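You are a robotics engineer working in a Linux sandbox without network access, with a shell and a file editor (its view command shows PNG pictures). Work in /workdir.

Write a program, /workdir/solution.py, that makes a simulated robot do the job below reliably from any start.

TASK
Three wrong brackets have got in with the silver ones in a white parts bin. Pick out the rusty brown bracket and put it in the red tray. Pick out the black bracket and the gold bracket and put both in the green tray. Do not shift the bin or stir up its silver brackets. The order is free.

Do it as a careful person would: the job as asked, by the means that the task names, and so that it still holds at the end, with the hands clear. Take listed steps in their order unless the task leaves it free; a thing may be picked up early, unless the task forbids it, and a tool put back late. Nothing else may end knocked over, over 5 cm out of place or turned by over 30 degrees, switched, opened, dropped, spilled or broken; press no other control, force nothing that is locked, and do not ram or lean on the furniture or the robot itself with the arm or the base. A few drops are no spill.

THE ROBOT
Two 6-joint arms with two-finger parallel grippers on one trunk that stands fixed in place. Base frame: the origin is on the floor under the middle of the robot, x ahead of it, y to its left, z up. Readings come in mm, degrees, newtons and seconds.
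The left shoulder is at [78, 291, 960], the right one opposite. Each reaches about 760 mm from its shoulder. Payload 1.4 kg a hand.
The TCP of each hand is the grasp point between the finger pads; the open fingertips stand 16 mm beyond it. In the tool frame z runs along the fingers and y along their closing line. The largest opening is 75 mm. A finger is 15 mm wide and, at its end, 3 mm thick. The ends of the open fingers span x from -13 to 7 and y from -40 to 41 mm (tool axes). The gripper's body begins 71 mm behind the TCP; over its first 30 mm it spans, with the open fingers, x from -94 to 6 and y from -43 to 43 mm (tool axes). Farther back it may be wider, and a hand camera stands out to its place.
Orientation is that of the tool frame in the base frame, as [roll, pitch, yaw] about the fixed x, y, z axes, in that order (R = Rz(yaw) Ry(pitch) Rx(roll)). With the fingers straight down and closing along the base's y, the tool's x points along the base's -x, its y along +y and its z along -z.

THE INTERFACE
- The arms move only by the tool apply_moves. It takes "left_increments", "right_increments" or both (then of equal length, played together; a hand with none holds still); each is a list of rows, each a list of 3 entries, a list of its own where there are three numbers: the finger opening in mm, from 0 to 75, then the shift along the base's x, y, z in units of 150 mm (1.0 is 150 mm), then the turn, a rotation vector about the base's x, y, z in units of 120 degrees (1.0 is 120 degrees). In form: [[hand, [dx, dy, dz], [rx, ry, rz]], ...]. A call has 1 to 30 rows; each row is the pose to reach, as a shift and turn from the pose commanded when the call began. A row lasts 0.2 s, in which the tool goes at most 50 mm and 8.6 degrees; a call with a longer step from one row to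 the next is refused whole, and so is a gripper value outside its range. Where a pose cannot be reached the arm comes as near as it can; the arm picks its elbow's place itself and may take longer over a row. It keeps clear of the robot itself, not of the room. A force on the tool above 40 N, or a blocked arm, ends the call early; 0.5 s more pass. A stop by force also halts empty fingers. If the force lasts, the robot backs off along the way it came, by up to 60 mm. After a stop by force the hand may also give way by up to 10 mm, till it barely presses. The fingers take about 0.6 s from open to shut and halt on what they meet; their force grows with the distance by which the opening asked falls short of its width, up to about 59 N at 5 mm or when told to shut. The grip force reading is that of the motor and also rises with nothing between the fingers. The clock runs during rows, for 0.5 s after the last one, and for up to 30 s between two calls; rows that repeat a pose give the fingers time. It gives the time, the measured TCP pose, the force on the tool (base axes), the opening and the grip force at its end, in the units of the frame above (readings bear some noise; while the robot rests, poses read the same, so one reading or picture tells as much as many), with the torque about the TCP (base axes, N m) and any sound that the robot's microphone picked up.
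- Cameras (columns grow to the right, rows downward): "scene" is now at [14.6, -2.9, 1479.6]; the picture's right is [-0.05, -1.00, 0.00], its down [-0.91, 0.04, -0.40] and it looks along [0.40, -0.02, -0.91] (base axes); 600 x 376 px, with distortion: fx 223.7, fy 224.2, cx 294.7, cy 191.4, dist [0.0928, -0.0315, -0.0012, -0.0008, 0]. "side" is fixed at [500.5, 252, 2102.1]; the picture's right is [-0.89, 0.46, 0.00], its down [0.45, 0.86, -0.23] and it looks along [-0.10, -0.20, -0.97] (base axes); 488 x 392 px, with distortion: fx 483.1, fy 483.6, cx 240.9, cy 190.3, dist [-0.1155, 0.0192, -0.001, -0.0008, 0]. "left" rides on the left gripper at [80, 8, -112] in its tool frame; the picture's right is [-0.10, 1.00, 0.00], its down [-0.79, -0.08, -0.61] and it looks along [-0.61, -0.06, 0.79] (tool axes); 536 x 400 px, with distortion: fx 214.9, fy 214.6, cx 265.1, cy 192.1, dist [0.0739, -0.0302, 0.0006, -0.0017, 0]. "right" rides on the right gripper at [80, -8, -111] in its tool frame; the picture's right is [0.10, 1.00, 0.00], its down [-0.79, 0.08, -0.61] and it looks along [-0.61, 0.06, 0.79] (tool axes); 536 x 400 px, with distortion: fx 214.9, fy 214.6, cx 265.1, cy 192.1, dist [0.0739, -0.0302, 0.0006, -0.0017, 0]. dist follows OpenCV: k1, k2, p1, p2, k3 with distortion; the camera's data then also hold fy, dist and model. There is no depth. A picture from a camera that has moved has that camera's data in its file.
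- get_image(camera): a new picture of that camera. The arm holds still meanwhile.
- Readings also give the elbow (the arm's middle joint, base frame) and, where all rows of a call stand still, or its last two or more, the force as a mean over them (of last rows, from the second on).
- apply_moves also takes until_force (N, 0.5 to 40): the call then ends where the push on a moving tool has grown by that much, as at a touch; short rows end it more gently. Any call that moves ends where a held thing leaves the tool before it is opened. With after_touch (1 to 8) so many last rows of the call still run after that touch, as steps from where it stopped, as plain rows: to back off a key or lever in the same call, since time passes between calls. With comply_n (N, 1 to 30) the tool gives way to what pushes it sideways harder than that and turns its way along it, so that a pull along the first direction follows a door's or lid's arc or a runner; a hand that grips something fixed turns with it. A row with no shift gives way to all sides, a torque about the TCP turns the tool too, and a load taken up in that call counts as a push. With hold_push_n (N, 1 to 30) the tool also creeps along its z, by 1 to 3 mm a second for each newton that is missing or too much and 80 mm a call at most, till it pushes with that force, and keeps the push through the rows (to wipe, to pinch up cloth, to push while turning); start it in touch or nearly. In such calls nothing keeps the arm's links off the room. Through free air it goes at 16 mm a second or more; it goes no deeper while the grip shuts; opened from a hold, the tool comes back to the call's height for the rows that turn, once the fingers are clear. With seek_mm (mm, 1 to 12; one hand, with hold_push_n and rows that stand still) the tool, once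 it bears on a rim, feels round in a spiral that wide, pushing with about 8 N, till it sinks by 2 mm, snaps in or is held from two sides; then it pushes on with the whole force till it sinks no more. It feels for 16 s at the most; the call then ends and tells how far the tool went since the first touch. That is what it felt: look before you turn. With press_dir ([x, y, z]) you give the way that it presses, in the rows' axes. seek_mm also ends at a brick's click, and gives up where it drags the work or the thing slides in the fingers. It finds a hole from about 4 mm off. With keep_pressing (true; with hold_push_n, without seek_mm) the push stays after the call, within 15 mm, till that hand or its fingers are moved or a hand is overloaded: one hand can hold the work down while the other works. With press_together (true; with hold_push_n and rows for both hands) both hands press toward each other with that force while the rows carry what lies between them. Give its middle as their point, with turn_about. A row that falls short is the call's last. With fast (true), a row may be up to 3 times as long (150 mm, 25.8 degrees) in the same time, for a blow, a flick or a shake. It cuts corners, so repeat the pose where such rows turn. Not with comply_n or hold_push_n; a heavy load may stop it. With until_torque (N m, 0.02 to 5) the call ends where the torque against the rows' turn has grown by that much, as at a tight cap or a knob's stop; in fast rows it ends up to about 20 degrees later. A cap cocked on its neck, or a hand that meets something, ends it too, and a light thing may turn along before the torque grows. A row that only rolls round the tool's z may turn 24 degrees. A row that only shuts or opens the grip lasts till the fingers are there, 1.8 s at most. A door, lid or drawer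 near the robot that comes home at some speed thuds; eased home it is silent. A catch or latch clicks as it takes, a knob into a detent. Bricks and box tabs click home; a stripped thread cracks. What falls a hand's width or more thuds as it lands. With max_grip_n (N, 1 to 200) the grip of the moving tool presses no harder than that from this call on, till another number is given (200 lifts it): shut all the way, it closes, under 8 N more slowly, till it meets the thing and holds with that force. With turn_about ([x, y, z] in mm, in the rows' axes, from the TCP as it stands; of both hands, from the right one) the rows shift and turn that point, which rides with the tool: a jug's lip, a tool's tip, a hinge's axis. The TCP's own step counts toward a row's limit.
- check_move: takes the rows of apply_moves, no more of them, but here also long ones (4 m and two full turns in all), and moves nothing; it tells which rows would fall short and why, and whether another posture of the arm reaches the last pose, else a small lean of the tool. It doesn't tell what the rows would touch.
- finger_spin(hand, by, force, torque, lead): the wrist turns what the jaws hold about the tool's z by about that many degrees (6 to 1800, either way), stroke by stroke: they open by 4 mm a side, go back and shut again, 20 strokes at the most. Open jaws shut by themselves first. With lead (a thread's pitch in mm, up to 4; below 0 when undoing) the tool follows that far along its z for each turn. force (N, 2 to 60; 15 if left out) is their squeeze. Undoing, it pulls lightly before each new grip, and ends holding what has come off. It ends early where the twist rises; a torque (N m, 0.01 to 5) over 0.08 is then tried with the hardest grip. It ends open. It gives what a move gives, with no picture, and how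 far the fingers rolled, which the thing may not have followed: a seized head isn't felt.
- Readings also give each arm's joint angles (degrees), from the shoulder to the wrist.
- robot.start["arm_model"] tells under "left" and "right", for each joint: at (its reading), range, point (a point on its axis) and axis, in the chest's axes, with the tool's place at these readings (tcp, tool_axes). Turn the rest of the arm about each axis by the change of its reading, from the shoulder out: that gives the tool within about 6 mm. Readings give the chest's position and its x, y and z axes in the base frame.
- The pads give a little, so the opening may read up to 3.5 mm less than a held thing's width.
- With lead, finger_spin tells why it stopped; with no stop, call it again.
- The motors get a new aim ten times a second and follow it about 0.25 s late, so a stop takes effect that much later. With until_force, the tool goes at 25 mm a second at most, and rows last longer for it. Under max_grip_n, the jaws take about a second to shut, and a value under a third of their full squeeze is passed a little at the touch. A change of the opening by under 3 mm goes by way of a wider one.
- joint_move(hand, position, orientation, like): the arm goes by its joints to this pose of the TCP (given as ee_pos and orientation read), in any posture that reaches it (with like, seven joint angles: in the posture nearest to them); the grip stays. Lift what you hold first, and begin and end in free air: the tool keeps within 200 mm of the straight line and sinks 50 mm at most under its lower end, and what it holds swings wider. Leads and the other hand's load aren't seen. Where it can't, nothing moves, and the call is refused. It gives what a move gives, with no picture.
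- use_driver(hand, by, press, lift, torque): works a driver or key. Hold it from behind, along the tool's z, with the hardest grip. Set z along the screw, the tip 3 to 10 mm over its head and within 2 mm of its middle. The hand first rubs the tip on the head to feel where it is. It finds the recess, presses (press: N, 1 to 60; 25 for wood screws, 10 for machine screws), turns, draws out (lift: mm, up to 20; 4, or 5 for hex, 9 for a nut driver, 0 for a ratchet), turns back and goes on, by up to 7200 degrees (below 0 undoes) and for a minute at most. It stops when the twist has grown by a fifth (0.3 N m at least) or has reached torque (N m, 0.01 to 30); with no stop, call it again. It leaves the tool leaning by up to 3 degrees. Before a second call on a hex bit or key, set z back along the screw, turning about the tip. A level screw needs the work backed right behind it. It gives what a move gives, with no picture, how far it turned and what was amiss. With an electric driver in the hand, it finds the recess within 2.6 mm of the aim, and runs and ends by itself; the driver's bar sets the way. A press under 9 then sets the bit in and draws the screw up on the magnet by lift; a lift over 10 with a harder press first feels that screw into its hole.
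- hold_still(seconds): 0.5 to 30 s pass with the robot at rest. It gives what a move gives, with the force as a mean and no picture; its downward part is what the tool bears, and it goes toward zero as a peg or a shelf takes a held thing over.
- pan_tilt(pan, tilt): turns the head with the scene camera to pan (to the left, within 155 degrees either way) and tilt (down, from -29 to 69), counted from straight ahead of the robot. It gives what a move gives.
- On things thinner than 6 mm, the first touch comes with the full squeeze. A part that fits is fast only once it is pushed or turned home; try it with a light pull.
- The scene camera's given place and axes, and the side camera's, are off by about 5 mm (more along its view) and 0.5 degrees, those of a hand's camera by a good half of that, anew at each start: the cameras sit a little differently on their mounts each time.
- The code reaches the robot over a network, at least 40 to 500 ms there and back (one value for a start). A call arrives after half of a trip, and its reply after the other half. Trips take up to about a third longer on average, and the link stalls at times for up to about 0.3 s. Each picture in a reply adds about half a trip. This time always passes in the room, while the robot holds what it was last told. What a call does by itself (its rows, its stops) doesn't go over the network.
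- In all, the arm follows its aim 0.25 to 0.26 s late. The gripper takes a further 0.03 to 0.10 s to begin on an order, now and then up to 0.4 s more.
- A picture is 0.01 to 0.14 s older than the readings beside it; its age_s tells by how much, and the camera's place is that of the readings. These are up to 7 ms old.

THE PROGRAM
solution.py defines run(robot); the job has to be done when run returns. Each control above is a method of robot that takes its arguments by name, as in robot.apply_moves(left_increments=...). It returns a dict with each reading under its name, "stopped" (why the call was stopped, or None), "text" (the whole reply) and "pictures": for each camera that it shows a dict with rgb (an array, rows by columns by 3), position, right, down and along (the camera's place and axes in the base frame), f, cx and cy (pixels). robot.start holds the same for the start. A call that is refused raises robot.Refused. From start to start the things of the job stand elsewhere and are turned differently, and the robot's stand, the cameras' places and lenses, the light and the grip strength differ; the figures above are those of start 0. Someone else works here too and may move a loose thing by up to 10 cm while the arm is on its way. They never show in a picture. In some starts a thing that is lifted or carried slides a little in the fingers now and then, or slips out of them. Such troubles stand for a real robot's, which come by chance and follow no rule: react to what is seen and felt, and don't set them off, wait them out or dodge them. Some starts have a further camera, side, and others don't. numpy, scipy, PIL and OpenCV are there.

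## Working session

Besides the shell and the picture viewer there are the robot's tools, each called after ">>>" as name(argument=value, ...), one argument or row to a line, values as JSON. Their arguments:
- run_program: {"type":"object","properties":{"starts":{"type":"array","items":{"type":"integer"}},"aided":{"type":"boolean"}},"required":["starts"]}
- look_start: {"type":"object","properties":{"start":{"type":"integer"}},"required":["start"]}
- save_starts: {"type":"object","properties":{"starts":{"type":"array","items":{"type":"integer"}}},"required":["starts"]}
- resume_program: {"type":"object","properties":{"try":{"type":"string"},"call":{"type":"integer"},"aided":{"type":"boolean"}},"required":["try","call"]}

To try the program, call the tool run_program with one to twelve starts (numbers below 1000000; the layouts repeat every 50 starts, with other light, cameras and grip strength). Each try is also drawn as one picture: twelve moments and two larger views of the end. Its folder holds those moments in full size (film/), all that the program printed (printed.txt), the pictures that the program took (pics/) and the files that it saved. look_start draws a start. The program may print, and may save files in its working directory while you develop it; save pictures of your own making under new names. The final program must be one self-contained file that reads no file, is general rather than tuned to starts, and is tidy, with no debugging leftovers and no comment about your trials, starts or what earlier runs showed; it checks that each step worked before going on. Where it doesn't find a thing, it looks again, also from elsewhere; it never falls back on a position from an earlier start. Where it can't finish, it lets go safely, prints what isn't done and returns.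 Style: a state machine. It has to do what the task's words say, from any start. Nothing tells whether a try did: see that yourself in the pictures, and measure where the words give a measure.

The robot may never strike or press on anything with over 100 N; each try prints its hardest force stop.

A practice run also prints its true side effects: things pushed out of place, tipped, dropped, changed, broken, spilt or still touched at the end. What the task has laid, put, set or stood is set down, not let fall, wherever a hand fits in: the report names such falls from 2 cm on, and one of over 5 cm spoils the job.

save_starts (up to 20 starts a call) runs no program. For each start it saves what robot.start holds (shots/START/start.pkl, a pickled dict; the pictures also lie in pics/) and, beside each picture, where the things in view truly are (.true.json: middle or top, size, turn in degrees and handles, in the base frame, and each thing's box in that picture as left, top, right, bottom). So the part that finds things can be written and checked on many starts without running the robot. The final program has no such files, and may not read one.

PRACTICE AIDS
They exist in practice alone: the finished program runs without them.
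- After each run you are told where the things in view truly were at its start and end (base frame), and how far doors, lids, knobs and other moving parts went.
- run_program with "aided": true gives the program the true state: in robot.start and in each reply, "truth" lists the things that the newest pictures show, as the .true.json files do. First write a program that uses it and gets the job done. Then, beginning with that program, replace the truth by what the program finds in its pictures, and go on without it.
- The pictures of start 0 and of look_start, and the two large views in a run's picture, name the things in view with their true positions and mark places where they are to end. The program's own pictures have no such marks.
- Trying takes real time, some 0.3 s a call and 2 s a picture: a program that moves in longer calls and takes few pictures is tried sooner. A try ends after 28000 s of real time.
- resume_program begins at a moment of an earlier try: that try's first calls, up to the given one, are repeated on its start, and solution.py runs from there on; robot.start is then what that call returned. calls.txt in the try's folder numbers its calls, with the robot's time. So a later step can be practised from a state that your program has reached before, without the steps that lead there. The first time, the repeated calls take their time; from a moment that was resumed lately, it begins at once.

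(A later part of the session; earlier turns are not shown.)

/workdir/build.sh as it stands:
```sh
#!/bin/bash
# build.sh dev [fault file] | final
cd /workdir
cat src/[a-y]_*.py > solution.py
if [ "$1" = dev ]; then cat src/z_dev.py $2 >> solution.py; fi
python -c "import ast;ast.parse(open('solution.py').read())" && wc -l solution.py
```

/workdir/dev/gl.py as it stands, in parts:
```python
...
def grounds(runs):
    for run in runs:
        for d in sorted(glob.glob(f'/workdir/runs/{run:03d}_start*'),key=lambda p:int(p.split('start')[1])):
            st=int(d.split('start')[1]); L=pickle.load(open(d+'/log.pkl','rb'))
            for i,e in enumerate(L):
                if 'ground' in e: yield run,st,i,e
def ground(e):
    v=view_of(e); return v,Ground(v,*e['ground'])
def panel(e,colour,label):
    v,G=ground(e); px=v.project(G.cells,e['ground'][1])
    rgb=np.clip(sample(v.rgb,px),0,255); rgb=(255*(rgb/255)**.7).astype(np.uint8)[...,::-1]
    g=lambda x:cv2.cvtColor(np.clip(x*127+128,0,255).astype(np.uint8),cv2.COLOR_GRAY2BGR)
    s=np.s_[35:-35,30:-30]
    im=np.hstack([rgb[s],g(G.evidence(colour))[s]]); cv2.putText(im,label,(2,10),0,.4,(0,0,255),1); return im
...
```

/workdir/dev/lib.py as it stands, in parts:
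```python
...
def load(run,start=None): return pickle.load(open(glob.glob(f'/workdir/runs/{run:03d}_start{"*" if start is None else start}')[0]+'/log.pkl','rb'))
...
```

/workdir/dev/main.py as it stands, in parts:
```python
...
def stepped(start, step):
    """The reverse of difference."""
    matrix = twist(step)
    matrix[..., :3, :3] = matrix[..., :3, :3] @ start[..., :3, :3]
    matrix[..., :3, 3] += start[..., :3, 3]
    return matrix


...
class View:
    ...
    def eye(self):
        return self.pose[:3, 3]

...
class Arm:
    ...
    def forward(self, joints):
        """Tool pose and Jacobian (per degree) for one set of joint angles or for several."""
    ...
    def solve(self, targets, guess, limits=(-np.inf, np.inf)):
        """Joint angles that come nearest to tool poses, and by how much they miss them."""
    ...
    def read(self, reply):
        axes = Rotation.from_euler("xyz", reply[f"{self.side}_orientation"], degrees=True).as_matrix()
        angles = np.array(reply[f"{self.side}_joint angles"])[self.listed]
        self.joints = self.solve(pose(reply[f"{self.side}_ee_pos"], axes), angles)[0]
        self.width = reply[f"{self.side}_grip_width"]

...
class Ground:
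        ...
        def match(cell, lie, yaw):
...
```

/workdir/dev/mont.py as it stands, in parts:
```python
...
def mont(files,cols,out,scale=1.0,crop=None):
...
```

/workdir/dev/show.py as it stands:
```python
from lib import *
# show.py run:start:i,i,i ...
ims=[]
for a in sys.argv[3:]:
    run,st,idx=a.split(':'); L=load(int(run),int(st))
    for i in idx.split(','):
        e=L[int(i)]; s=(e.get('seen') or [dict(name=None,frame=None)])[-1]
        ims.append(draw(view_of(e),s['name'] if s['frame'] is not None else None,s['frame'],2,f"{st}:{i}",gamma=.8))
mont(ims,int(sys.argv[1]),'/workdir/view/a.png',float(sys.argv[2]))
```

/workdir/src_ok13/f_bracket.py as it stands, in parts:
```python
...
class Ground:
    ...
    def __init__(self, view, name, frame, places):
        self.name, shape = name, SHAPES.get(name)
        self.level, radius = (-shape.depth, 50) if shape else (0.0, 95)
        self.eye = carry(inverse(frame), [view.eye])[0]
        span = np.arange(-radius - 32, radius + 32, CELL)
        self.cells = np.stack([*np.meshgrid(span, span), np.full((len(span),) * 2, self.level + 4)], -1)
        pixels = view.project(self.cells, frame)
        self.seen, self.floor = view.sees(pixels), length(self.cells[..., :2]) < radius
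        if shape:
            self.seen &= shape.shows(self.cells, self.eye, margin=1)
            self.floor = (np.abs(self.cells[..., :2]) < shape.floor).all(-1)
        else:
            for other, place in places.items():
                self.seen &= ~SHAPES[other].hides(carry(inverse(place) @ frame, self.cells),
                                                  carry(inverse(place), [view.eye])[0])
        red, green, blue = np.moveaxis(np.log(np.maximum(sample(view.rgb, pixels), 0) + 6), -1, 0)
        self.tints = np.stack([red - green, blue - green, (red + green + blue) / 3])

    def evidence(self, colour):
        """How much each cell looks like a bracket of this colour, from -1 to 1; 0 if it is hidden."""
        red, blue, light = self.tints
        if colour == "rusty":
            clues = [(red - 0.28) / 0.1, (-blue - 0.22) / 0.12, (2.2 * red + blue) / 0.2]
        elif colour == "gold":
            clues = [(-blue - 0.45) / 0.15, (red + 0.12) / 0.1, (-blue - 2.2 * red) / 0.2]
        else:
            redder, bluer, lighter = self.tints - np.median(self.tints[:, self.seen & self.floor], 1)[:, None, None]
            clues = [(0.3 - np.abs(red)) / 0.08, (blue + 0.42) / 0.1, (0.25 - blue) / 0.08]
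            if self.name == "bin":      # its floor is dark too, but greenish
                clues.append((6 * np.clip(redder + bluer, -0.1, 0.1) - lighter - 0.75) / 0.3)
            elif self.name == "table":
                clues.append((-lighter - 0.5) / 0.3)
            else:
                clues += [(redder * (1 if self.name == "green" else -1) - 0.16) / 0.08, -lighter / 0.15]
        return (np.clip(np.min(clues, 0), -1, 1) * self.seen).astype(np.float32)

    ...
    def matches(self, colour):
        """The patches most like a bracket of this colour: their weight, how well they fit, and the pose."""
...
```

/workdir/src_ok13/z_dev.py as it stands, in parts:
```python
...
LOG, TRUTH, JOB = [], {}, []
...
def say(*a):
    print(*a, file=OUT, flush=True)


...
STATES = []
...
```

```bash
cd /workdir; export OMP_NUM_THREADS=1 OPENBLAS_NUM_THREADS=1; python - <<'E'
p='src/f_bracket.py'; s=open(p).read()
s=s.replace('''        self.tints = np.stack([red - green, blue - green, (red + green + blue) / 3])
''','''        self.tints = np.stack([red - green, blue - green, (red + green + blue) / 3])
        self.glare = np.clip((np.exp(red) - 230) / 25, 0, 1)
''')
s=s.replace('''            clues = [(-blue - 0.45) / 0.15, (red + 0.12) / 0.1, (-blue - 2.2 * red) / 0.2]
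''','''            paled = blue - self.glare * (0.25 if self.name == "table" else 0.45)      # glare turns it white
            clues = [(-paled - 0.45) / 0.15, (red + 0.12) / 0.1, (-paled - 2.2 * red) / 0.2]
''')
s=s.replace('''            clues = [(0.3 - np.abs(red)) / 0.08, (blue + 0.42) / 0.1, (0.25 - blue) / 0.08]
''','''            clues = [(0.3 - red) / 0.08, (blue + 0.45) / 0.1]
''')
s=s.replace('''                clues.append((-lighter - 0.5) / 0.3)
''','''                clues += [(-lighter - 0.5) / 0.3, (red + 0.3) / 0.08, (0.3 - blue) / 0.08]
''')
s=s.replace('''                clues += [(redder * (1 if self.name == "green" else -1) - 0.16) / 0.08, -lighter / 0.15]
''','''                greyer = np.minimum(redder * (1 if self.name == "green" else -1), 0.3)
                clues.append(12 * greyer - 4 * np.maximum(lighter, -0.5) - 2.8)
''')
open(p,'w').write(s)
E
cat > dev/t23.py <<'E'
from gl import *
from multiprocessing import Pool
def job(a):
    run,st,i,e=a; v,G=ground(e); out=[]
    sought={c for c,_,_ in e['found']}
    for c in ('rusty','gold','black'):
        if len(sys.argv)>1 and (G.name not in sys.argv[1].split(',') or c not in sys.argv[2].split(',')): continue
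        f=list(G.matches(c)); ok=[m for m in f if m[1]>.25]; b=max(ok,key=lambda m:m[0]) if ok else max(f,key=lambda m:m[1],default=(0,-1,np.eye(4)))
        out.append((run,st,i,G.name,c,c in sought,float(b[1]),b[2]))
    return out
if __name__=='__main__':
    cv2.setNumThreads(1)
    A=[(r,s,i,{k:e[k] if k!='r' else dict(pictures=e['r']['pictures']) for k in ('r','seen','ground','found')}) for r,s,i,e in grounds([12,13]) if len(sys.argv)<2 or e['ground'][0] in sys.argv[1].split(',')]
    R=sum(Pool(2).map(job,A,1),[])
    for g in ('bin','red','green'):
        for c in ('rusty','gold','black'):
            P=sorted((round(r[6],2),r[1],r[2]) for r in R if r[3:6]==(g,c,True)); N=sorted((round(r[6],2),r[1],r[2]) for r in R if r[3:6]==(g,c,False))
            if P or N: print(g,c,len(P),'weakest',P[:5],'median',P[len(P)//2][0] if P else None,'| unsought',len(N),N[-3:])
E
time python dev/t23.py red,green rusty,gold,black
```

```text
red rusty 36 weakest [(0.51, 39, 74), (0.55, 17, 30), (0.58, 17, 81), (0.62, 6, 29), (0.62, 13, 81)] median 0.7 | unsought 0 []
red gold 0 weakest [] median None | unsought 36 [(0.0, 28, 38), (0.0, 44, 32), (0.0, 44, 83)]
red black 0 weakest [] median None | unsought 36 [(0.0, 28, 38), (0.0, 44, 32), (0.0, 44, 83)]
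green rusty 0 weakest [] median None | unsought 46 [(0.0, 44, 80), (0.0, 44, 86), (0.0, 44, 88)]
green gold 46 weakest [(0.34, 44, 86), (0.43, 11, 86), (0.51, 6, 56), (0.53, 20, 80), (0.56, 6, 75)] median 0.82 | unsought 0 []
green black 26 weakest [(0.33, 20, 80), (0.38, 9, 81), (0.39, 14, 79), (0.48, 20, 78), (0.48, 28, 82)] median 0.63 | unsought 20 [(0.09, 9, 60), (0.2, 16, 58), (0.46, 10, 66)]
real	1m35.466s
user	2m52.899s
sys	0m1.055s
```

```bash
cd /workdir; export OMP_NUM_THREADS=1 OPENBLAS_NUM_THREADS=1; cat > dev/gp.py <<'E'
from gl import *
ims=[]
for a in sys.argv[1:]:
    run,st,i,c=a.split(':'); e=load(int(run),int(st))[int(i)]; ims.append(panel(e,c,a))
mont(ims,min(3,len(ims)),'/workdir/view/a.png',1.2)
E
python dev/gp.py 12:10:66:black 13:16:58:black 13:20:80:black 13:9:81:black 13:14:79:black 12:44:86:gold
```

```text
(no output)
```

View /workdir/view/a.png

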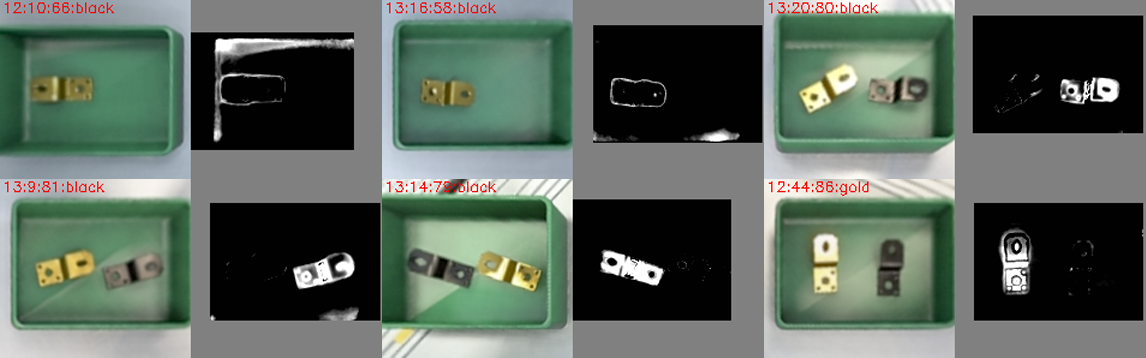

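```bash
cd /workdir; export OMP_NUM_THREADS=1 OPENBLAS_NUM_THREADS=1; python - <<'E'
p='src/f_bracket.py'; s=open(p).read()
s=s.replace("clues = [(0.3 - red) / 0.08, (blue + 0.45) / 0.1]","clues = [(0.3 - np.abs(red)) / 0.08, (blue + 0.45) / 0.1]")
s=s.replace("clues += [(-lighter - 0.5) / 0.3, (red + 0.3) / 0.08, (0.3 - blue) / 0.08]","clues += [(-lighter - 0.5) / 0.3, (0.3 - blue) / 0.08]")
open(p,'w').write(s)
E
python dev/t23.py green black
cat > dev/fault_slip.py <<'E'

# Practice only: let the bracket go at a random moment of its first carry, to exercise the search.
import random
_rng = random.Random(0)
_DONE = set()
def FAULT(proxy, name, kw):
    job = JOB[0] if JOB else None
    if not job or name != "apply_moves" or not job.arm or job.arm.load is None or STATES[-1] != "deliver": return
    if not _DONE: _rng.seed(int(proxy.start["left_ee_pos"][0] * 10 + proxy.start["right_ee_pos"][1] * 1000)); _DONE.add("seeded")
    key = job.bracket.colour
    (side, rows), = kw.items()
    if key in _DONE: return
    lifting = max(abs(rows[-1][1][0]), abs(rows[-1][1][1])) < 0.1
    if lifting and _rng.random() < 0.75: return
    _DONE.add(key)
    k = _rng.randrange(2, len(rows) - 2) if lifting else _rng.randrange(3, len(rows) - 4)
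    say("  FAULT drop", key, "row", k, "of", len(rows), "lifting" if lifting else "")
    rows = rows[:k] + [[20.0] + rows[k - 1][1:]] * 3 + [[0.0] + rows[k - 1][1:]] * 3
    r = proxy.robot.apply_moves(**{side: rows}); LOG.append(dict(call=name, kw=kw, r=r))
    arm = job.arm; arm.read(r); arm.command = arm.solve(stepped(arm.forward(arm.command)[0], np.r_[np.array(rows[-1][1]) * 150, np.array(rows[-1][2]) * 120]), arm.joints)[0]
    raise Slipped
E
./build.sh dev dev/fault_slip.py
```

```text
green black 26 weakest [(0.33, 20, 80), (0.38, 9, 81), (0.39, 14, 79), (0.42, 10, 89), (0.46, 28, 84)] median 0.62 | unsought 20 [(0.03, 20, 57), (0.08, 9, 60), (0.08, 39, 49)]
1362 solution.py
```

>>> run_program(
  starts=[21,22,23,24],
  aided=true,
)

```text
start 21: the program ran to its end; ended at 502 s after 220 calls; force stops 0; side effects: none; picture: runs/014_start21/film.png
truly, at the start (base frame, mm): black bracket middle [426.0, 20.0, 824.0], turned 0.0 degrees; pass tray middle [359.0, 172.0, 794.0], turned -30.0 degrees; yellow zinc bracket middle [426.0, -7.0, 824.0], turned 0.0 degrees; rusty bracket middle [426.0, 47.0, 824.0], turned 0.0 degrees; reject tray middle [432.0, -196.0, 794.0], turned -37.0 degrees; steel bracket middle [474.0, 57.0, 824.0], turned -179.0 degrees; steel bracket middle [474.0, -19.0, 826.0], turned -13.0 degrees; steel bracket middle [478.0, 41.0, 824.0], turned 177.0 degrees; steel bracket middle [473.0, -2.0, 829.0], turned 153.0 degrees; steel bracket middle [472.0, 1.0, 829.0], turned 153.0 degrees; white parts bin middle [450.0, 20.0, 813.0], turned -90.0 degrees; steel bracket middle [467.0, 12.0, 824.0], turned 117.0 degrees; steel bracket middle [475.0, 12.0, 827.0], turned 165.0 degrees; steel bracket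 middle [485.0, 26.0, 826.0], turned -93.0 degrees; steel bracket middle [492.0, 3.0, 831.0], turned 85.0 degrees; steel bracket middle [621.0, 274.0, 784.0], turned -26.0 degrees
truly, at the end (base frame, mm): black bracket middle [409.0, 150.0, 797.0], turned -37.0 degrees; pass tray middle [377.0, 168.0, 794.0], turned -36.0 degrees; yellow zinc bracket middle [384.0, 128.0, 791.0], turned -57.0 degrees; rusty bracket middle [432.0, -197.0, 788.0], turned -31.0 degrees; reject tray middle [432.0, -196.0, 794.0], turned -37.0 degrees; steel bracket middle [474.0, 57.0, 824.0], turned -179.0 degrees; steel bracket middle [621.0, 340.0, 783.0], turned 8.0 degrees; steel bracket middle [478.0, 41.0, 824.0], turned 177.0 degrees; steel bracket middle [621.0, 274.0, 784.0], turned -26.0 degrees; steel bracket middle [474.0, -19.0, 826.0], turned -13.0 degrees; steel bracket middle [477.0, -18.0, 824.0], turned -11.0 degrees; white parts bin middle [450.0, 20.0, 813.0], turned -90.0 degrees; steel bracket middle [485.0, 26.0, 826.0], turned -93.0 degrees; steel bracket middle [473.0, -2.0, 829.0], turned 153.0 degrees; pocket tray middle [632.0, 480.0, 784.0], turned -90.0 degrees; steel bracket middle [467.0, 12.0, 824.0], turned 118.0 degrees
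truly, parts that move: lamp button slides from 0 (shut) to 2 (open) mm: -0 at the start, -0 to -0 on the way, -0 at the end
!! 211 None
Not done: the gold bracket was not seen in the green tray.
221 calls; {'survey': 1, 'approach': 6, 'grasp': 6, 'deliver': 6, 'put_back': 1, 'recover': 3, 'back_off': 1}

start 22: the program ran to its end; ended at 312 s after 126 calls; force stops 0; side effects: none; picture: runs/014_start22/film.png
truly, at the start (base frame, mm): black bracket middle [376.0, 20.0, 824.0], turned 0.0 degrees; pass tray middle [411.0, 211.0, 794.0], turned 41.0 degrees; yellow zinc bracket middle [376.0, -7.0, 824.0], turned 0.0 degrees; rusty bracket middle [376.0, 47.0, 824.0], turned 0.0 degrees; reject tray middle [473.0, -183.0, 794.0], turned -26.0 degrees; steel bracket middle [424.0, 57.0, 824.0], turned -179.0 degrees; steel bracket middle [428.0, 41.0, 824.0], turned 177.0 degrees; steel bracket middle [424.0, -19.0, 826.0], turned -13.0 degrees; steel bracket middle [427.0, -18.0, 824.0], turned -11.0 degrees; steel bracket middle [423.0, -2.0, 829.0], turned 153.0 degrees; steel bracket middle [422.0, 1.0, 829.0], turned 153.0 degrees; steel bracket middle [417.0, 12.0, 824.0], turned 117.0 degrees; steel bracket middle [435.0, 26.0, 826.0], turned -93.0 degrees; steel bracket middle [425.0, 12.0, 827.0], turned 165.0 degrees; white parts bin middle [400.0, 20.0, 813.0], turned -90.0 degrees; steel bracket middle [442.0, 3.0, 831.0], turned 85.0 degrees
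truly, at the end (base frame, mm): black bracket middle [429.0, 225.0, 788.0], turned 31.0 degrees; pass tray middle [411.0, 211.0, 794.0], turned 41.0 degrees; yellow zinc bracket middle [397.0, 198.0, 788.0], turned -153.0 degrees; rusty bracket middle [472.0, -184.0, 788.0], turned 15.0 degrees; reject tray middle [473.0, -183.0, 794.0], turned -26.0 degrees; steel bracket middle [571.0, 340.0, 783.0], turned 8.0 degrees; steel bracket middle [571.0, 274.0, 784.0], turned -26.0 degrees; steel bracket middle [424.0, 57.0, 824.0], turned -179.0 degrees; pocket tray middle [582.0, 480.0, 784.0], turned -90.0 degrees; steel bracket middle [428.0, 41.0, 824.0], turned 177.0 degrees; steel bracket middle [424.0, -19.0, 826.0], turned -13.0 degrees; steel bracket middle [427.0, -18.0, 824.0], turned -11.0 degrees; steel bracket middle [423.0, -2.0, 829.0], turned 153.0 degrees; steel bracket middle [435.0, 26.0, 826.0], turned -93.0 degrees; steel bracket middle [422.0, 1.0, 829.0], turned 153.0 degrees; white parts bin middle [400.0, 20.0, 813.0], turned -90.0 degrees
truly, parts that move: lamp button slides from 0 (shut) to 2 (open) mm: -0 at the start, -0 to -0 on the way, -0 at the end
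127 calls; {'survey': 1, 'approach': 6, 'grasp': 6, 'deliver': 6, 'recover': 3}

start 23: the program ran to its end; ended at 661 s after 276 calls; force stops 0; side effects: none; picture: runs/014_start23/film.png
truly, at the start (base frame, mm): black bracket middle [426.0, 20.0, 824.0], turned 0.0 degrees; pass tray middle [397.0, 228.0, 794.0], turned -6.0 degrees; yellow zinc bracket middle [426.0, -7.0, 824.0], turned 0.0 degrees; rusty bracket middle [426.0, 47.0, 824.0], turned 0.0 degrees; reject tray middle [434.0, -147.0, 794.0], turned -172.0 degrees; steel bracket middle [474.0, 57.0, 824.0], turned -179.0 degrees; steel bracket middle [478.0, 41.0, 824.0], turned 177.0 degrees; white parts bin middle [450.0, 20.0, 813.0], turned -90.0 degrees; steel bracket middle [467.0, 12.0, 824.0], turned 117.0 degrees; steel bracket middle [475.0, 12.0, 827.0], turned 165.0 degrees; steel bracket middle [474.0, -19.0, 826.0], turned -13.0 degrees; steel bracket middle [485.0, 26.0, 826.0], turned -93.0 degrees; steel bracket middle [472.0, 1.0, 829.0], turned 153.0 degrees; steel bracket middle [473.0, -2.0, 829.0], turned 153.0 degrees; steel bracket middle [492.0, 3.0, 831.0], turned 85.0 degrees; steel bracket middle [621.0, 274.0, 784.0], turned -26.0 degrees
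truly, at the end (base frame, mm): black bracket middle [421.0, 162.0, 784.0], turned -9.0 degrees; pass tray middle [397.0, 228.0, 794.0], turned -6.0 degrees; yellow zinc bracket middle [441.0, 33.0, 826.0], turned -18.0 degrees; rusty bracket middle [434.0, -146.0, 788.0], turned 24.0 degrees; reject tray middle [434.0, -147.0, 794.0], turned -172.0 degrees; steel bracket middle [474.0, -21.0, 826.0], turned -15.0 degrees; steel bracket middle [474.0, 54.0, 824.0], turned -179.0 degrees; steel bracket middle [473.0, -5.0, 829.0], turned 154.0 degrees; steel bracket middle [472.0, -2.0, 829.0], turned 154.0 degrees; steel bracket middle [478.0, 38.0, 824.0], turned 176.0 degrees; steel bracket middle [621.0, 340.0, 783.0], turned 8.0 degrees; steel bracket middle [467.0, 8.0, 824.0], turned 118.0 degrees; steel bracket middle [492.0, 0.0, 831.0], turned 86.0 degrees; steel bracket middle [474.0, 9.0, 827.0], turned 164.0 degrees; steel bracket middle [621.0, 274.0, 784.0], turned -26.0 degrees; white parts bin middle [450.0, 17.0, 813.0], turned -90.0 degrees
truly, parts that move: right cupboard left door turns from 0 (shut) to 100 (open) degrees: 0 at the start, 0 to 0 on the way, 0 at the end
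Not done: the gold bracket was not seen in the green tray.
Not done: the black bracket was not seen in the green tray.
277 calls; {'survey': 1, 'approach': 18, 'grasp': 11, 'deliver': 4, 'recover': 3}

start 24: the program ran to its end; ended at 414 s after 226 calls; force stops 0; side effects: none; picture: runs/014_start24/film.png
truly, at the start (base frame, mm): black bracket middle [426.0, 20.0, 824.0], turned 0.0 degrees; pass tray middle [342.0, 258.0, 794.0], turned -173.0 degrees; yellow zinc bracket middle [426.0, -7.0, 824.0], turned 0.0 degrees; rusty bracket middle [426.0, 47.0, 824.0], turned 0.0 degrees; reject tray middle [566.0, -203.0, 794.0], turned -7.0 degrees; steel bracket middle [474.0, 57.0, 824.0], turned -179.0 degrees; steel bracket middle [474.0, -19.0, 826.0], turned -13.0 degrees; steel bracket middle [473.0, -2.0, 829.0], turned 153.0 degrees; steel bracket middle [472.0, 1.0, 829.0], turned 153.0 degrees; steel bracket middle [478.0, 41.0, 824.0], turned 177.0 degrees; steel bracket middle [477.0, -18.0, 824.0], turned -11.0 degrees; steel bracket middle [467.0, 12.0, 824.0], turned 117.0 degrees; white parts bin middle [450.0, 20.0, 813.0], turned -90.0 degrees; steel bracket middle [475.0, 12.0, 827.0], turned 165.0 degrees; steel bracket middle [485.0, 26.0, 826.0], turned -93.0 degrees; steel bracket middle [492.0, 3.0, 831.0], turned 85.0 degrees
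truly, at the end (base frame, mm): black bracket middle [363.0, 260.0, 788.0], turned -5.0 degrees; pass tray middle [342.0, 258.0, 794.0], turned -174.0 degrees; yellow zinc bracket middle [323.0, 255.0, 789.0], turned -8.0 degrees; rusty bracket middle [462.0, 21.0, 836.0], turned -9.0 degrees; reject tray middle [566.0, -203.0, 794.0], turned -7.0 degrees; steel bracket middle [474.0, 58.0, 824.0], turned -179.0 degrees; steel bracket middle [475.0, -19.0, 826.0], turned -14.0 degrees; steel bracket middle [477.0, -18.0, 824.0], turned -12.0 degrees; steel bracket middle [478.0, 41.0, 824.0], turned 177.0 degrees; steel bracket middle [472.0, -6.0, 829.0], turned 158.0 degrees; steel bracket middle [621.0, 340.0, 783.0], turned 8.0 degrees; steel bracket middle [469.0, -1.0, 829.0], turned 157.0 degrees; steel bracket middle [621.0, 274.0, 784.0], turned -26.0 degrees; white parts bin middle [450.0, 20.0, 813.0], turned -90.0 degrees; steel bracket middle [486.0, 26.0, 826.0], turned -93.0 degrees; steel bracket middle [467.0, 12.0, 824.0], turned 118.0 degrees
truly, parts that move: lamp button slides from 0 (shut) to 2 (open) mm: -0 at the start, -0 to -0 on the way, -0 at the end
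Not done: the rusty bracket was not seen in the red tray.
227 calls; {'survey': 1, 'approach': 12, 'grasp': 12, 'deliver': 5, 'recover': 3}
```

```bash
cd /workdir; cat > dev/tr.py <<'E'
import sys,re,glob,pickle
run,st=int(sys.argv[1]),int(sys.argv[2]); lo,hi=(int(sys.argv[3]),int(sys.argv[4])) if len(sys.argv)>4 else (0,9999)
d=f'/workdir/runs/{run:03d}_start{st}'; L=pickle.load(open(d+'/log.pkl','rb')); i=0; last={}
out=[]
for l in open(d+'/trace.txt'):
    m=re.match(r'\s*\[?(\d+) ',l)
    if m: i=int(m.group(1))
    if not lo<=i<=hi or ' move ' in l or ' q=' in l or re.search(r'\] (choose|scout|locate|recover) ',l): continue
    l=l.strip()
    m=re.match(r'(\w+) in (\w+): (\[.*\])',l)
    if m:
        f=eval(m.group(3)); c=m.group(1); f=max([x for x in f if x[1]>.25] or f or [None],key=lambda x:x[0] if x else 0)
        T=(L[i].get('seen') or [{}])[-1].get('truth',{}).get({'gold':'yellow zinc'}.get(c,c)+' bracket')
        l=f"   {i} {c}@{m.group(2)} {f}"+(f" T{T['centre']} y{T['yaw']} t{T['tilt']}" if T and (c,str(T)) not in last else ''); last[(c,str(T))]=1
        if f is None and ' T' not in l: continue
    out.append(re.sub(r' t=[\d.]+','',l)[:170])
print('\n'.join(out))
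E
python dev/tr.py 14 21 55 225 | head -70
```

```text
   62 gold@bin (882, 0.86, [-24.2, -27.2, -21.5], 0, 1.0) T[426.0, -7.0, 824.0] y0.0 t0
   62 black@bin (716, 0.72, [-24.2, -0.2, -21.5], -2, 1.0) T[426.0, 20.0, 824.0] y0.0 t0
[63] approach gold left w=22.4
   64 gold@bin (760, 0.69, [-24.2, -27.2, -21.5], 2, 1.0)
[65] grasp gold left w=22.4
steer bin 11.0 True [-0.7  1.1 -1.7  0.3  0.3 -0.2]
steer bin 0 True [ 0.4  0.0 -0.1 -0.0  0.0 -0.0]
[70] deliver gold left w=13.6
FAULT drop gold row 9 of 14
   74 gold@green (28, 0.05, [-23.5, 36.5, -17.0], -146, 0.0) T[368.0, 134.0, 791.0] y-35.0 t90
   78 gold@green (87, 0.37, [-28.0, 28.2, -17.0], 174, 0.0)
[79] approach gold left w=23.1
[81] grasp gold left w=23.1
steer green 11.0 True [ 0.3 -0.1 -0.1 -0.0  0.5  0.1]
steer green 0 True [-1.3 -0.2 -1.3  0.1  0.2  0.1]
[86] deliver gold left w=10.6
89 green NOT MEASURED
steer green 34.0 False [-1.2 -0.9 -0.1 -0.2  0.2 -0.0]
92 green NOT MEASURED
95 green NOT MEASURED
98 green NOT MEASURED
[99] put_back gold left w=10.5
101 green NOT MEASURED
steer green 34.0 False [-1.2  0.8 -0.4  0.3  0.2  0.0]
   106 gold@green None T[369.0, 137.0, 791.0] y-57.0 t90
   108 gold@green (44, 0.08, [-19.0, 40.2, -17.0], -134, 0.0)
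   114 black@bin (631, 0.62, [-24.2, -0.2, -21.5], 2, 1.0)
   116 black@bin (73, 0.12, [-17.5, 2.0, -19.0], 134, 0.0)
   118 black@bin (761, 0.69, [-25.0, 0.5, -21.5], 2, 1.0)
   119 gold@table (52, 0.06, [93.5, -19.8, 4.1], -64, 0.9)
   132 rusty@red (815, 0.73, [2.0, -1.0, -19.5], -172, 1.0) T[432.0, -197.0, 788.0] y-31.0 t0
   134 rusty@red (717, 0.68, [1.2, 0.5, -19.5], -174, 1.0)
   137 rusty@red (751, 0.74, [0.5, -1.0, -19.5], -172, 1.0)
   147 gold@green (41, 0.07, [-23.5, 30.5, -17.0], 158, 0.0)
   153 black@bin (664, 0.63, [-24.2, -0.2, -21.5], -2, 1.0)
   155 black@bin (735, 0.73, [-23.5, -0.2, -21.5], -2, 1.0)
   171 rusty@red (477, 0.57, [0.5, 1.2, -19.5], 16, 1.0)
   173 rusty@red (405, 0.46, [-1.0, 1.2, -19.5], -176, 1.0)
   175 rusty@red (471, 0.48, [-0.2, 2.0, -19.5], -176, 1.0)
   180 black@bin (663, 0.67, [-24.2, -0.2, -21.5], 0, 1.0)
[181] approach black left w=23.6
   182 black@bin (658, 0.61, [-25.0, -0.2, -21.5], 0, 1.0)
[183] grasp black left w=23.6
steer bin 11.0 True [-1.7  0.4 -1.1  0.1  0.4 -0.2]
steer bin 0 True [ 0.3 -0.5 -0.1  0.1  0.2 -0.1]
[190] deliver black left w=13.6
FAULT drop black row 2 of 7 lifting
   194 black@bin (595, 0.75, [-22.8, 1.2, -21.9], -2, 0.9) T[427.0, 22.0, 825.0] y-3.0 t24
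[195] approach black left w=22.7
   196 black@bin (615, 0.57, [-30.2, 2.0, -21.5], -2, 1.0)
   199 black@bin (542, 0.74, [-23.5, 2.0, -21.5], 176, 1.0)
[200] grasp black left w=22.7
steer bin 11.0 True [ 0.8 -0.1  1.4  0.2  0.0  0.2]
steer bin 0 True [-0.3  1.2 -0.3  0.2  0.0 -0.2]
[205] deliver black left w=13.3
steer green 34.0 True [ 0.7 -2.2 -0.6 -1.0 -0.5 -0.0]
[209] set_down black left w=13.3
210 green NOT MEASURED
!! 211 apply_moves None [('left hand out of reach, approached as far as the arm can', "row 1 (row 1: the arm can't take that pose from this posture; short by 0.0 mm and 6
[212] back_off black left w=23.4
   216 rusty@red (392, 0.47, [-0.2, 0.5, -19.5], 14, 1.0)
   219 gold@green (77, 0.2, [-28.0, 32.8, -17.0], -2, 0.0) T[384.0, 128.0, 791.0] y-57.0 t90
   219 black@green (715, 0.68, [-41.5, -4.8, -19.5], -170, 1.0) T[409.0, 150.0, 797.0] y-37.0 t33
[220] finish black left w=23.4
```

```bash
cd /workdir; export OMP_NUM_THREADS=1 OPENBLAS_NUM_THREADS=1; python dev/show.py 3 0.42 14:21:74,78,84,89,92,106,210,214,219; python dev/tr.py 14 23 35 280 | grep -v "rusty\|steer.*True" | head -50
```

```text
   51 gold@bin (932, 0.89, [-23.5, -27.2, -21.5], 0, 1.0) T[426.0, -7.0, 824.0] y0.0 t0
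   51 black@bin (590, 0.58, [-23.5, -0.2, -21.5], 0, 1.0) T[426.0, 20.0, 824.0] y0.0 t0
[52] approach gold left w=23.2
   53 gold@bin (787, 0.72, [-24.2, -27.2, -21.5], 0, 1.0)
[54] grasp gold left w=23.2
[59] deliver gold left w=13.5
FAULT drop gold row 3 of 16
   63 gold@bin (795, 0.82, [-7.0, 11.8, -21.9], 174, 0.9) T[442.0, 33.0, 827.0] y-16.0 t28
   63 black@bin (446, 0.55, [-23.5, -1.0, -21.5], 168, 1.0) T[428.0, 20.0, 825.0] y0.0 t24
[64] approach gold left w=23.1
   65 gold@bin (767, 0.7, [-6.2, 11.8, -21.5], -8, 1.0)
[66] grasp gold left w=23.1
steer bin 0 False [ 4.1 -2.5  4.0 -0.7 -1.1  0.1]
   78 gold@bin (796, 0.83, [-7.0, 11.8, -21.9], 170, 0.9) T[442.0, 33.0, 827.0] y-19.0 t27
   78 black@bin (476, 0.59, [-23.5, -1.0, -21.5], 172, 1.0)
[79] approach gold left w=23.1
   80 gold@bin (839, 0.76, [-6.2, 11.8, -21.5], -10, 1.0)
[81] grasp gold left w=23.1
steer bin 0 False [ 4.3 -2.9  4.0 -0.8 -1.2 -0.0]
   93 gold@bin (825, 0.87, [-7.8, 11.8, -21.9], 168, 0.9) T[442.0, 33.0, 827.0] y-20.0 t25
   93 black@bin (504, 0.62, [-23.5, -0.2, -21.5], 174, 1.0)
[94] approach gold left w=23.1
   96 gold@bin (862, 0.78, [-6.2, 11.8, -21.5], -14, 1.0)
[97] grasp gold left w=19.0
steer bin 0 False [ 4.3 -2.2  4.4 -0.5 -1.2  0.1]
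   110 gold@bin (786, 0.77, [-7.0, 10.2, -21.5], -18, 1.0) T[441.0, 32.0, 827.0] y-27.0 t28
   110 black@bin (542, 0.66, [-24.2, -1.0, -21.5], 172, 1.0) T[427.0, 19.0, 825.0] y0.0 t24
[111] approach gold left w=23.2
   113 gold@bin (879, 0.79, [-6.2, 10.2, -21.5], -18, 1.0)
[114] grasp gold left w=19.0
steer bin 0 False [ 4.9 -2.6  3.6 -0.6 -1.4 -0.2]
   127 gold@bin (753, 0.74, [-7.0, 9.5, -21.5], -16, 1.0) T[441.0, 31.0, 828.0] y-25.0 t31
   127 black@bin (464, 0.57, [-25.0, -1.0, -21.5], 174, 1.0)
[128] approach gold left w=22.9
   129 gold@bin (862, 0.78, [-6.2, 9.5, -21.5], -14, 1.0)
[130] grasp gold left w=22.9
steer bin 0 False [ 3.6 -1.9  4.2 -0.6 -0.8 -0.1]
   142 gold@bin (765, 0.75, [-7.0, 9.5, -21.5], -14, 1.0) T[441.0, 31.0, 827.0] y-25.0 t30
   142 black@bin (472, 0.57, [-24.2, -1.0, -21.5], 174, 1.0) T[426.0, 19.0, 825.0] y0.0 t24
[143] approach gold left w=22.9
   144 gold@bin (869, 0.79, [-6.2, 9.5, -21.5], -16, 1.0)
[145] grasp gold left w=22.9
steer bin 0 False [ 3.3 -1.3  4.0 -0.5 -0.9  0.3]
   157 gold@bin (796, 0.78, [-7.0, 10.2, -21.5], -16, 1.0) T[441.0, 31.0, 827.0] y-25.0 t28
   157 black@bin (517, 0.63, [-25.0, -1.0, -21.5], 176, 1.0)
[158] approach gold left w=22.9
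   159 gold@bin (886, 0.8, [-6.2, 9.5, -21.5], -16, 1.0)
[160] grasp gold left w=22.9
steer bin 0 False [ 3.8 -2.1  3.7 -0.7 -0.8  0.3]
   172 gold@bin (823, 0.81, [-7.0, 10.2, -21.5], -18, 1.0) T[441.0, 32.0, 827.0] y-26.0 t25Traceback (most recent call last):
  File "/workdir/dev/show.py", line 8, in <module>
    ims.append(draw(view_of(e),s['name'] if s['frame'] is not None else None,s['frame'],2,f"{st}:{i}",gamma=.8))
                    ~~~~~~~^^^
  File "/workdir/dev/lib.py", line 15, in view_of
    v=View(list(e['r']['pictures'].values())[0])
           ~~~~~~~~~~~~~~~~~~~~~~~~~~~~~~~~~^^^
IndexError: list index out of range
```

View /workdir/view/a.png

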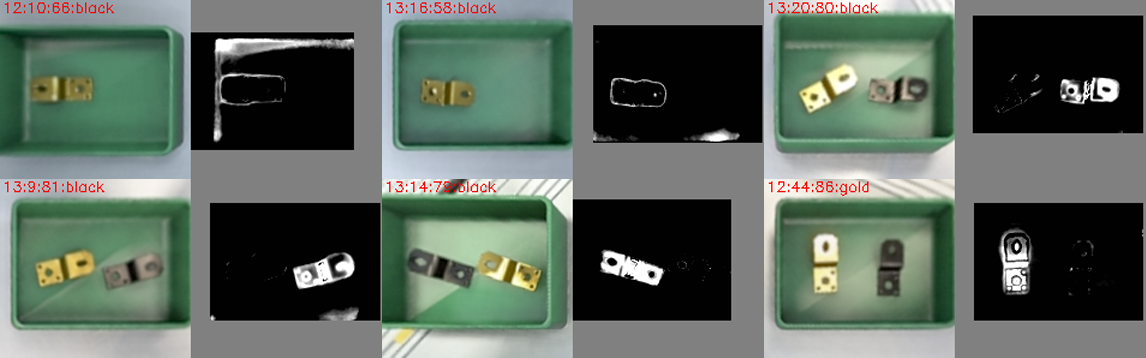

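```bash
cd /workdir; export OMP_NUM_THREADS=1 OPENBLAS_NUM_THREADS=1; sed -i 's/e=L\[int(i)\]; s=/i=int(i)\n        while not L[i]["r"].get("pictures"): i-=1\n        e=L[i]; s=/' dev/show.py; python dev/show.py 3 0.42 14:21:74,78,84,89,92,106,210,219 14:24:30;  python dev/tr.py 14 23 172 280 | grep -v "rusty\|steer.*True" | tail -22;  python dev/tr.py 14 24 20 75 | grep -v "gold\|black"
```

```text
   203 black@table (1112, 0.67, [36.5, -67.8, 4.5], -6, 1.0)
   210 black@table (921, 0.69, [-58.0, 73.2, 4.5], -8, 1.0)
[212] approach black right w=23.6
   213 black@table (1123, 0.65, [35.8, -73.8, 4.1], 176, 0.9)
   219 black@table (828, 0.86, [-10.0, 67.2, 4.5], -12, 1.0)
[221] approach black left w=23.1
   221 black@table (1095, 0.7, [34.2, -67.0, 4.5], -6, 1.0)
   229 black@table (970, 0.49, [-55.8, 77.8, 4.5], 20, 1.0)
   232 gold@bin (898, 0.89, [-8.5, 16.2, -21.5], -16, 1.0) T[441.0, 33.0, 826.0] y-18.0 t5
   232 black@bin None T[421.0, 162.0, 784.0] y-9.0 t0
   234 gold@bin (929, 0.92, [-8.5, 15.5, -21.5], -18, 1.0)
   236 gold@bin (814, 0.88, [-8.5, 17.0, -21.5], -20, 1.0)
   245 black@table (331, 0.37, [-103.8, -1.8, 4.5], -50, 1.0)
   247 black@table (1010, 0.82, [-5.5, -22.8, 4.5], -10, 1.0)
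[249] approach black right w=23.5
   250 black@table (1090, 0.7, [-12.2, -69.2, 4.5], 16, 1.0)
   256 black@table (928, 0.46, [-97.8, -4.0, 4.5], -126, 1.0)
[258] approach black left w=23.1
   258 black@table (1092, 0.83, [19.2, -63.2, 4.5], 6, 1.0)
   267 black@table (762, 0.76, [-45.2, 67.2, 4.5], -10, 1.0)
[269] approach black right w=23.5
   270 black@table (1107, 0.83, [24.5, -67.8, 4.1], 178, 0.9)
[21] deliver rusty right w=13.6
FAULT drop rusty row 4 of 19
   25 rusty@bin (786, 0.71, [17.8, 8.0, -21.9], -174, 0.9) T[459.0, 21.0, 835.0] y-21.0 t121
[26] approach rusty right w=23.2
   27 rusty@bin (838, 0.75, [17.0, 2.0, -21.5], -12, 1.0)
   30 rusty@bin (876, 0.77, [21.5, -1.8, -21.5], -16, 1.0)
   33 rusty@bin (845, 0.77, [17.0, -1.0, -21.5], -16, 1.0)
[34] grasp rusty right w=23.2
steer bin 11.0 True [ 0.2  1.2 -0.2  0.0 -0.1  0.4]
steer bin 0 False [ 1.6  2.0 11.1  0.6 -0.9 -0.0]
   48 rusty@bin (803, 0.72, [17.0, 8.0, -21.9], -174, 0.9) T[459.0, 21.0, 835.0] y-18.0 t120
[49] approach rusty right w=23.1
   50 rusty@bin (836, 0.75, [15.5, 2.8, -21.5], -8, 1.0)
   53 rusty@bin (844, 0.77, [15.5, 0.5, -21.5], -12, 1.0)
[54] grasp rusty right w=23.1
steer bin 11.0 True [ 0.5  0.9 -0.2  0.1 -0.3 -0.2]
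steer bin 0 False [ 0.2  1.6 10.7  0.5 -0.5  0.2]
   66 rusty@bin (703, 0.77, [20.0, 8.8, -21.5], 174, 1.0) T[461.0, 20.0, 836.0] y-10.0 t177
[67] approach rusty right w=23.1
   68 rusty@bin (599, 0.81, [21.5, -0.2, -21.5], 172, 1.0)
   71 rusty@bin (608, 0.82, [21.5, -0.2, -21.5], 172, 1.0)
[72] grasp rusty right w=23.1
steer bin 11.0 True [ 0.5 -0.0  0.5  0.2 -0.3  0.0]
```

View /workdir/view/a.png

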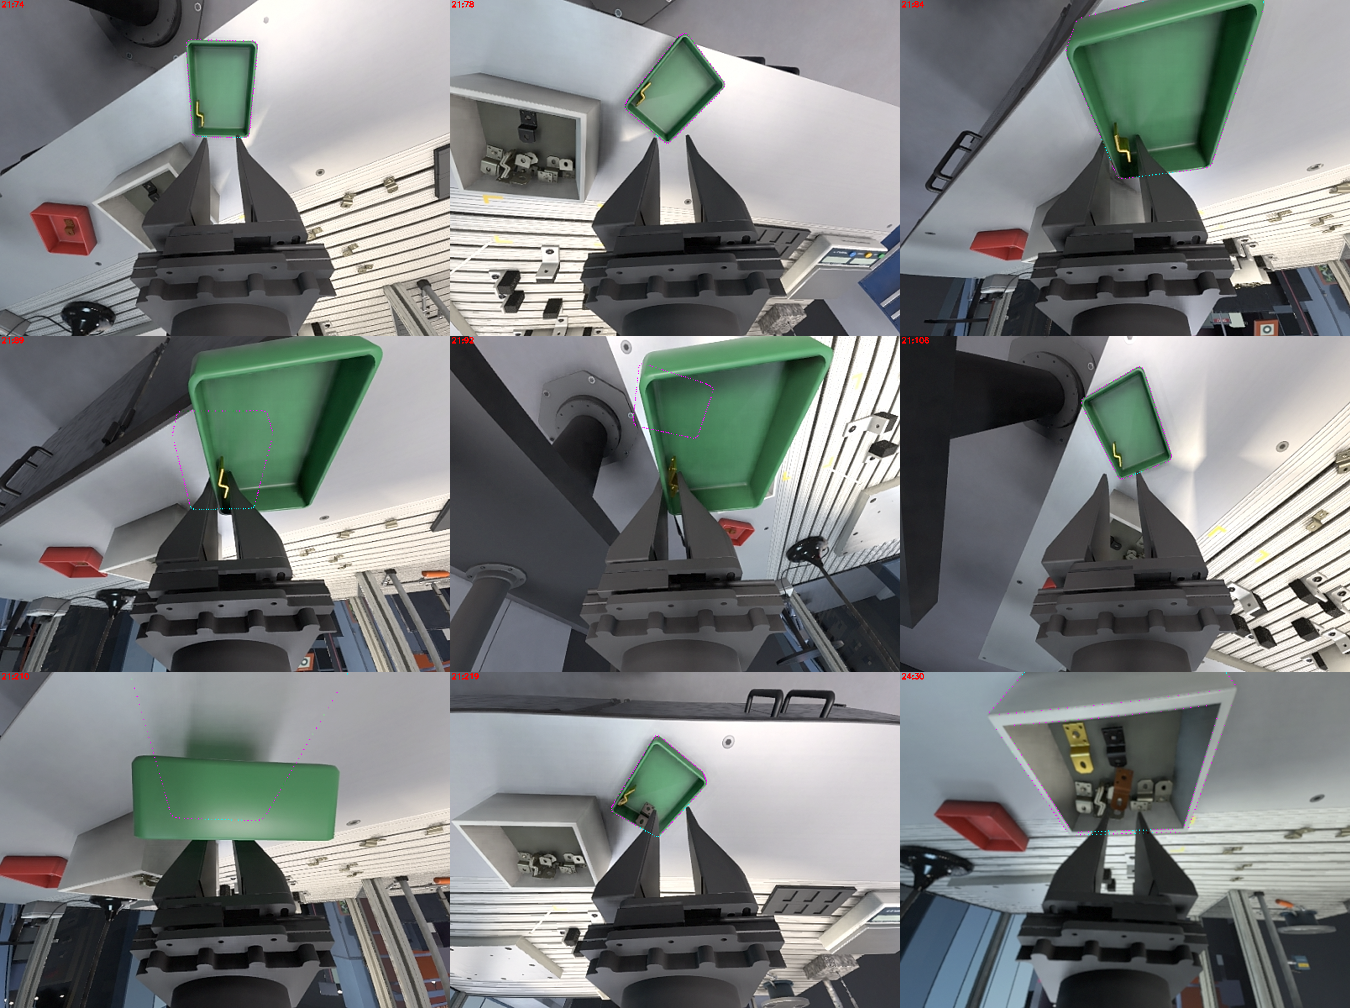

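```bash
cd /workdir; export OMP_NUM_THREADS=1 OPENBLAS_NUM_THREADS=1; python - <<'E'
import sys; sys.path.insert(0,'dev')
from gl import *
ims=[]
for run,st,i,e in grounds([14]):
    if e['ground'][0]=='table':
        for c,g,f in e['found']:
            if c=='black' and st==23: ims.append(panel(e,c,f'{st}:{i} {c} '+' '.join(f'{m[1]:.2f}' for m in f)))
print(len(ims)); mont(ims[:9],3,'/workdir/view/a.png',.85)
E
grep -E "rusty in bin" runs/012_start10/trace.txt runs/012_start5/trace.txt runs/013_start19/trace.txt | cut -c1-200
```

```text
20
runs/012_start10/trace.txt:      rusty in bin: [(555, 0.64, [-25.0, 24.5, -19.0], 174, 0.0), (357, 0.37, [-29.5, 24.5, -19.0], 174, 0.0), (306, 0.29, [-16.8, 28.2, -21.5], -146, 1.0)]
runs/012_start10/trace.txt:      rusty in bin: [(224, 0.36, [-13.0, 26.8, -21.9], -4, 0.9)]
runs/012_start10/trace.txt:      rusty in bin: [(321, 0.51, [-13.0, 26.8, -21.9], 0, 0.9)]
runs/012_start5/trace.txt:      rusty in bin: [(785, 0.75, [-23.5, 27.5, -21.5], 0, 1.0), (696, 0.81, [-26.5, 24.5, -19.0], 172, 0.0)]
runs/012_start5/trace.txt:      rusty in bin: [(392, 0.6, [-13.0, 26.8, -21.5], 180, 1.0)]
runs/012_start5/trace.txt:      rusty in bin: [(511, 0.45, [-23.5, 26.8, -21.5], 2, 1.0), (425, 0.67, [-11.5, 26.8, -21.9], 0, 0.9)]
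runs/012_start5/trace.txt:      rusty in bin: [(317, 0.28, [-22.0, 26.8, -21.5], 2, 1.0)]
runs/013_start19/trace.txt:      rusty in bin: [(809, 0.76, [-23.5, 27.5, -21.5], -4, 1.0), (640, 0.75, [-28.0, 24.5, -19.0], 170, 0.0), (387, 0.35, [-14.5, 29.0, -21.5], -154, 1.0)]
runs/013_start19/trace.txt:      rusty in bin: [(690, 0.63, [-25.0, 26.8, -21.5], 2, 1.0), (496, 0.58, [-14.5, 26.8, -21.9], 0, 0.9)]
```

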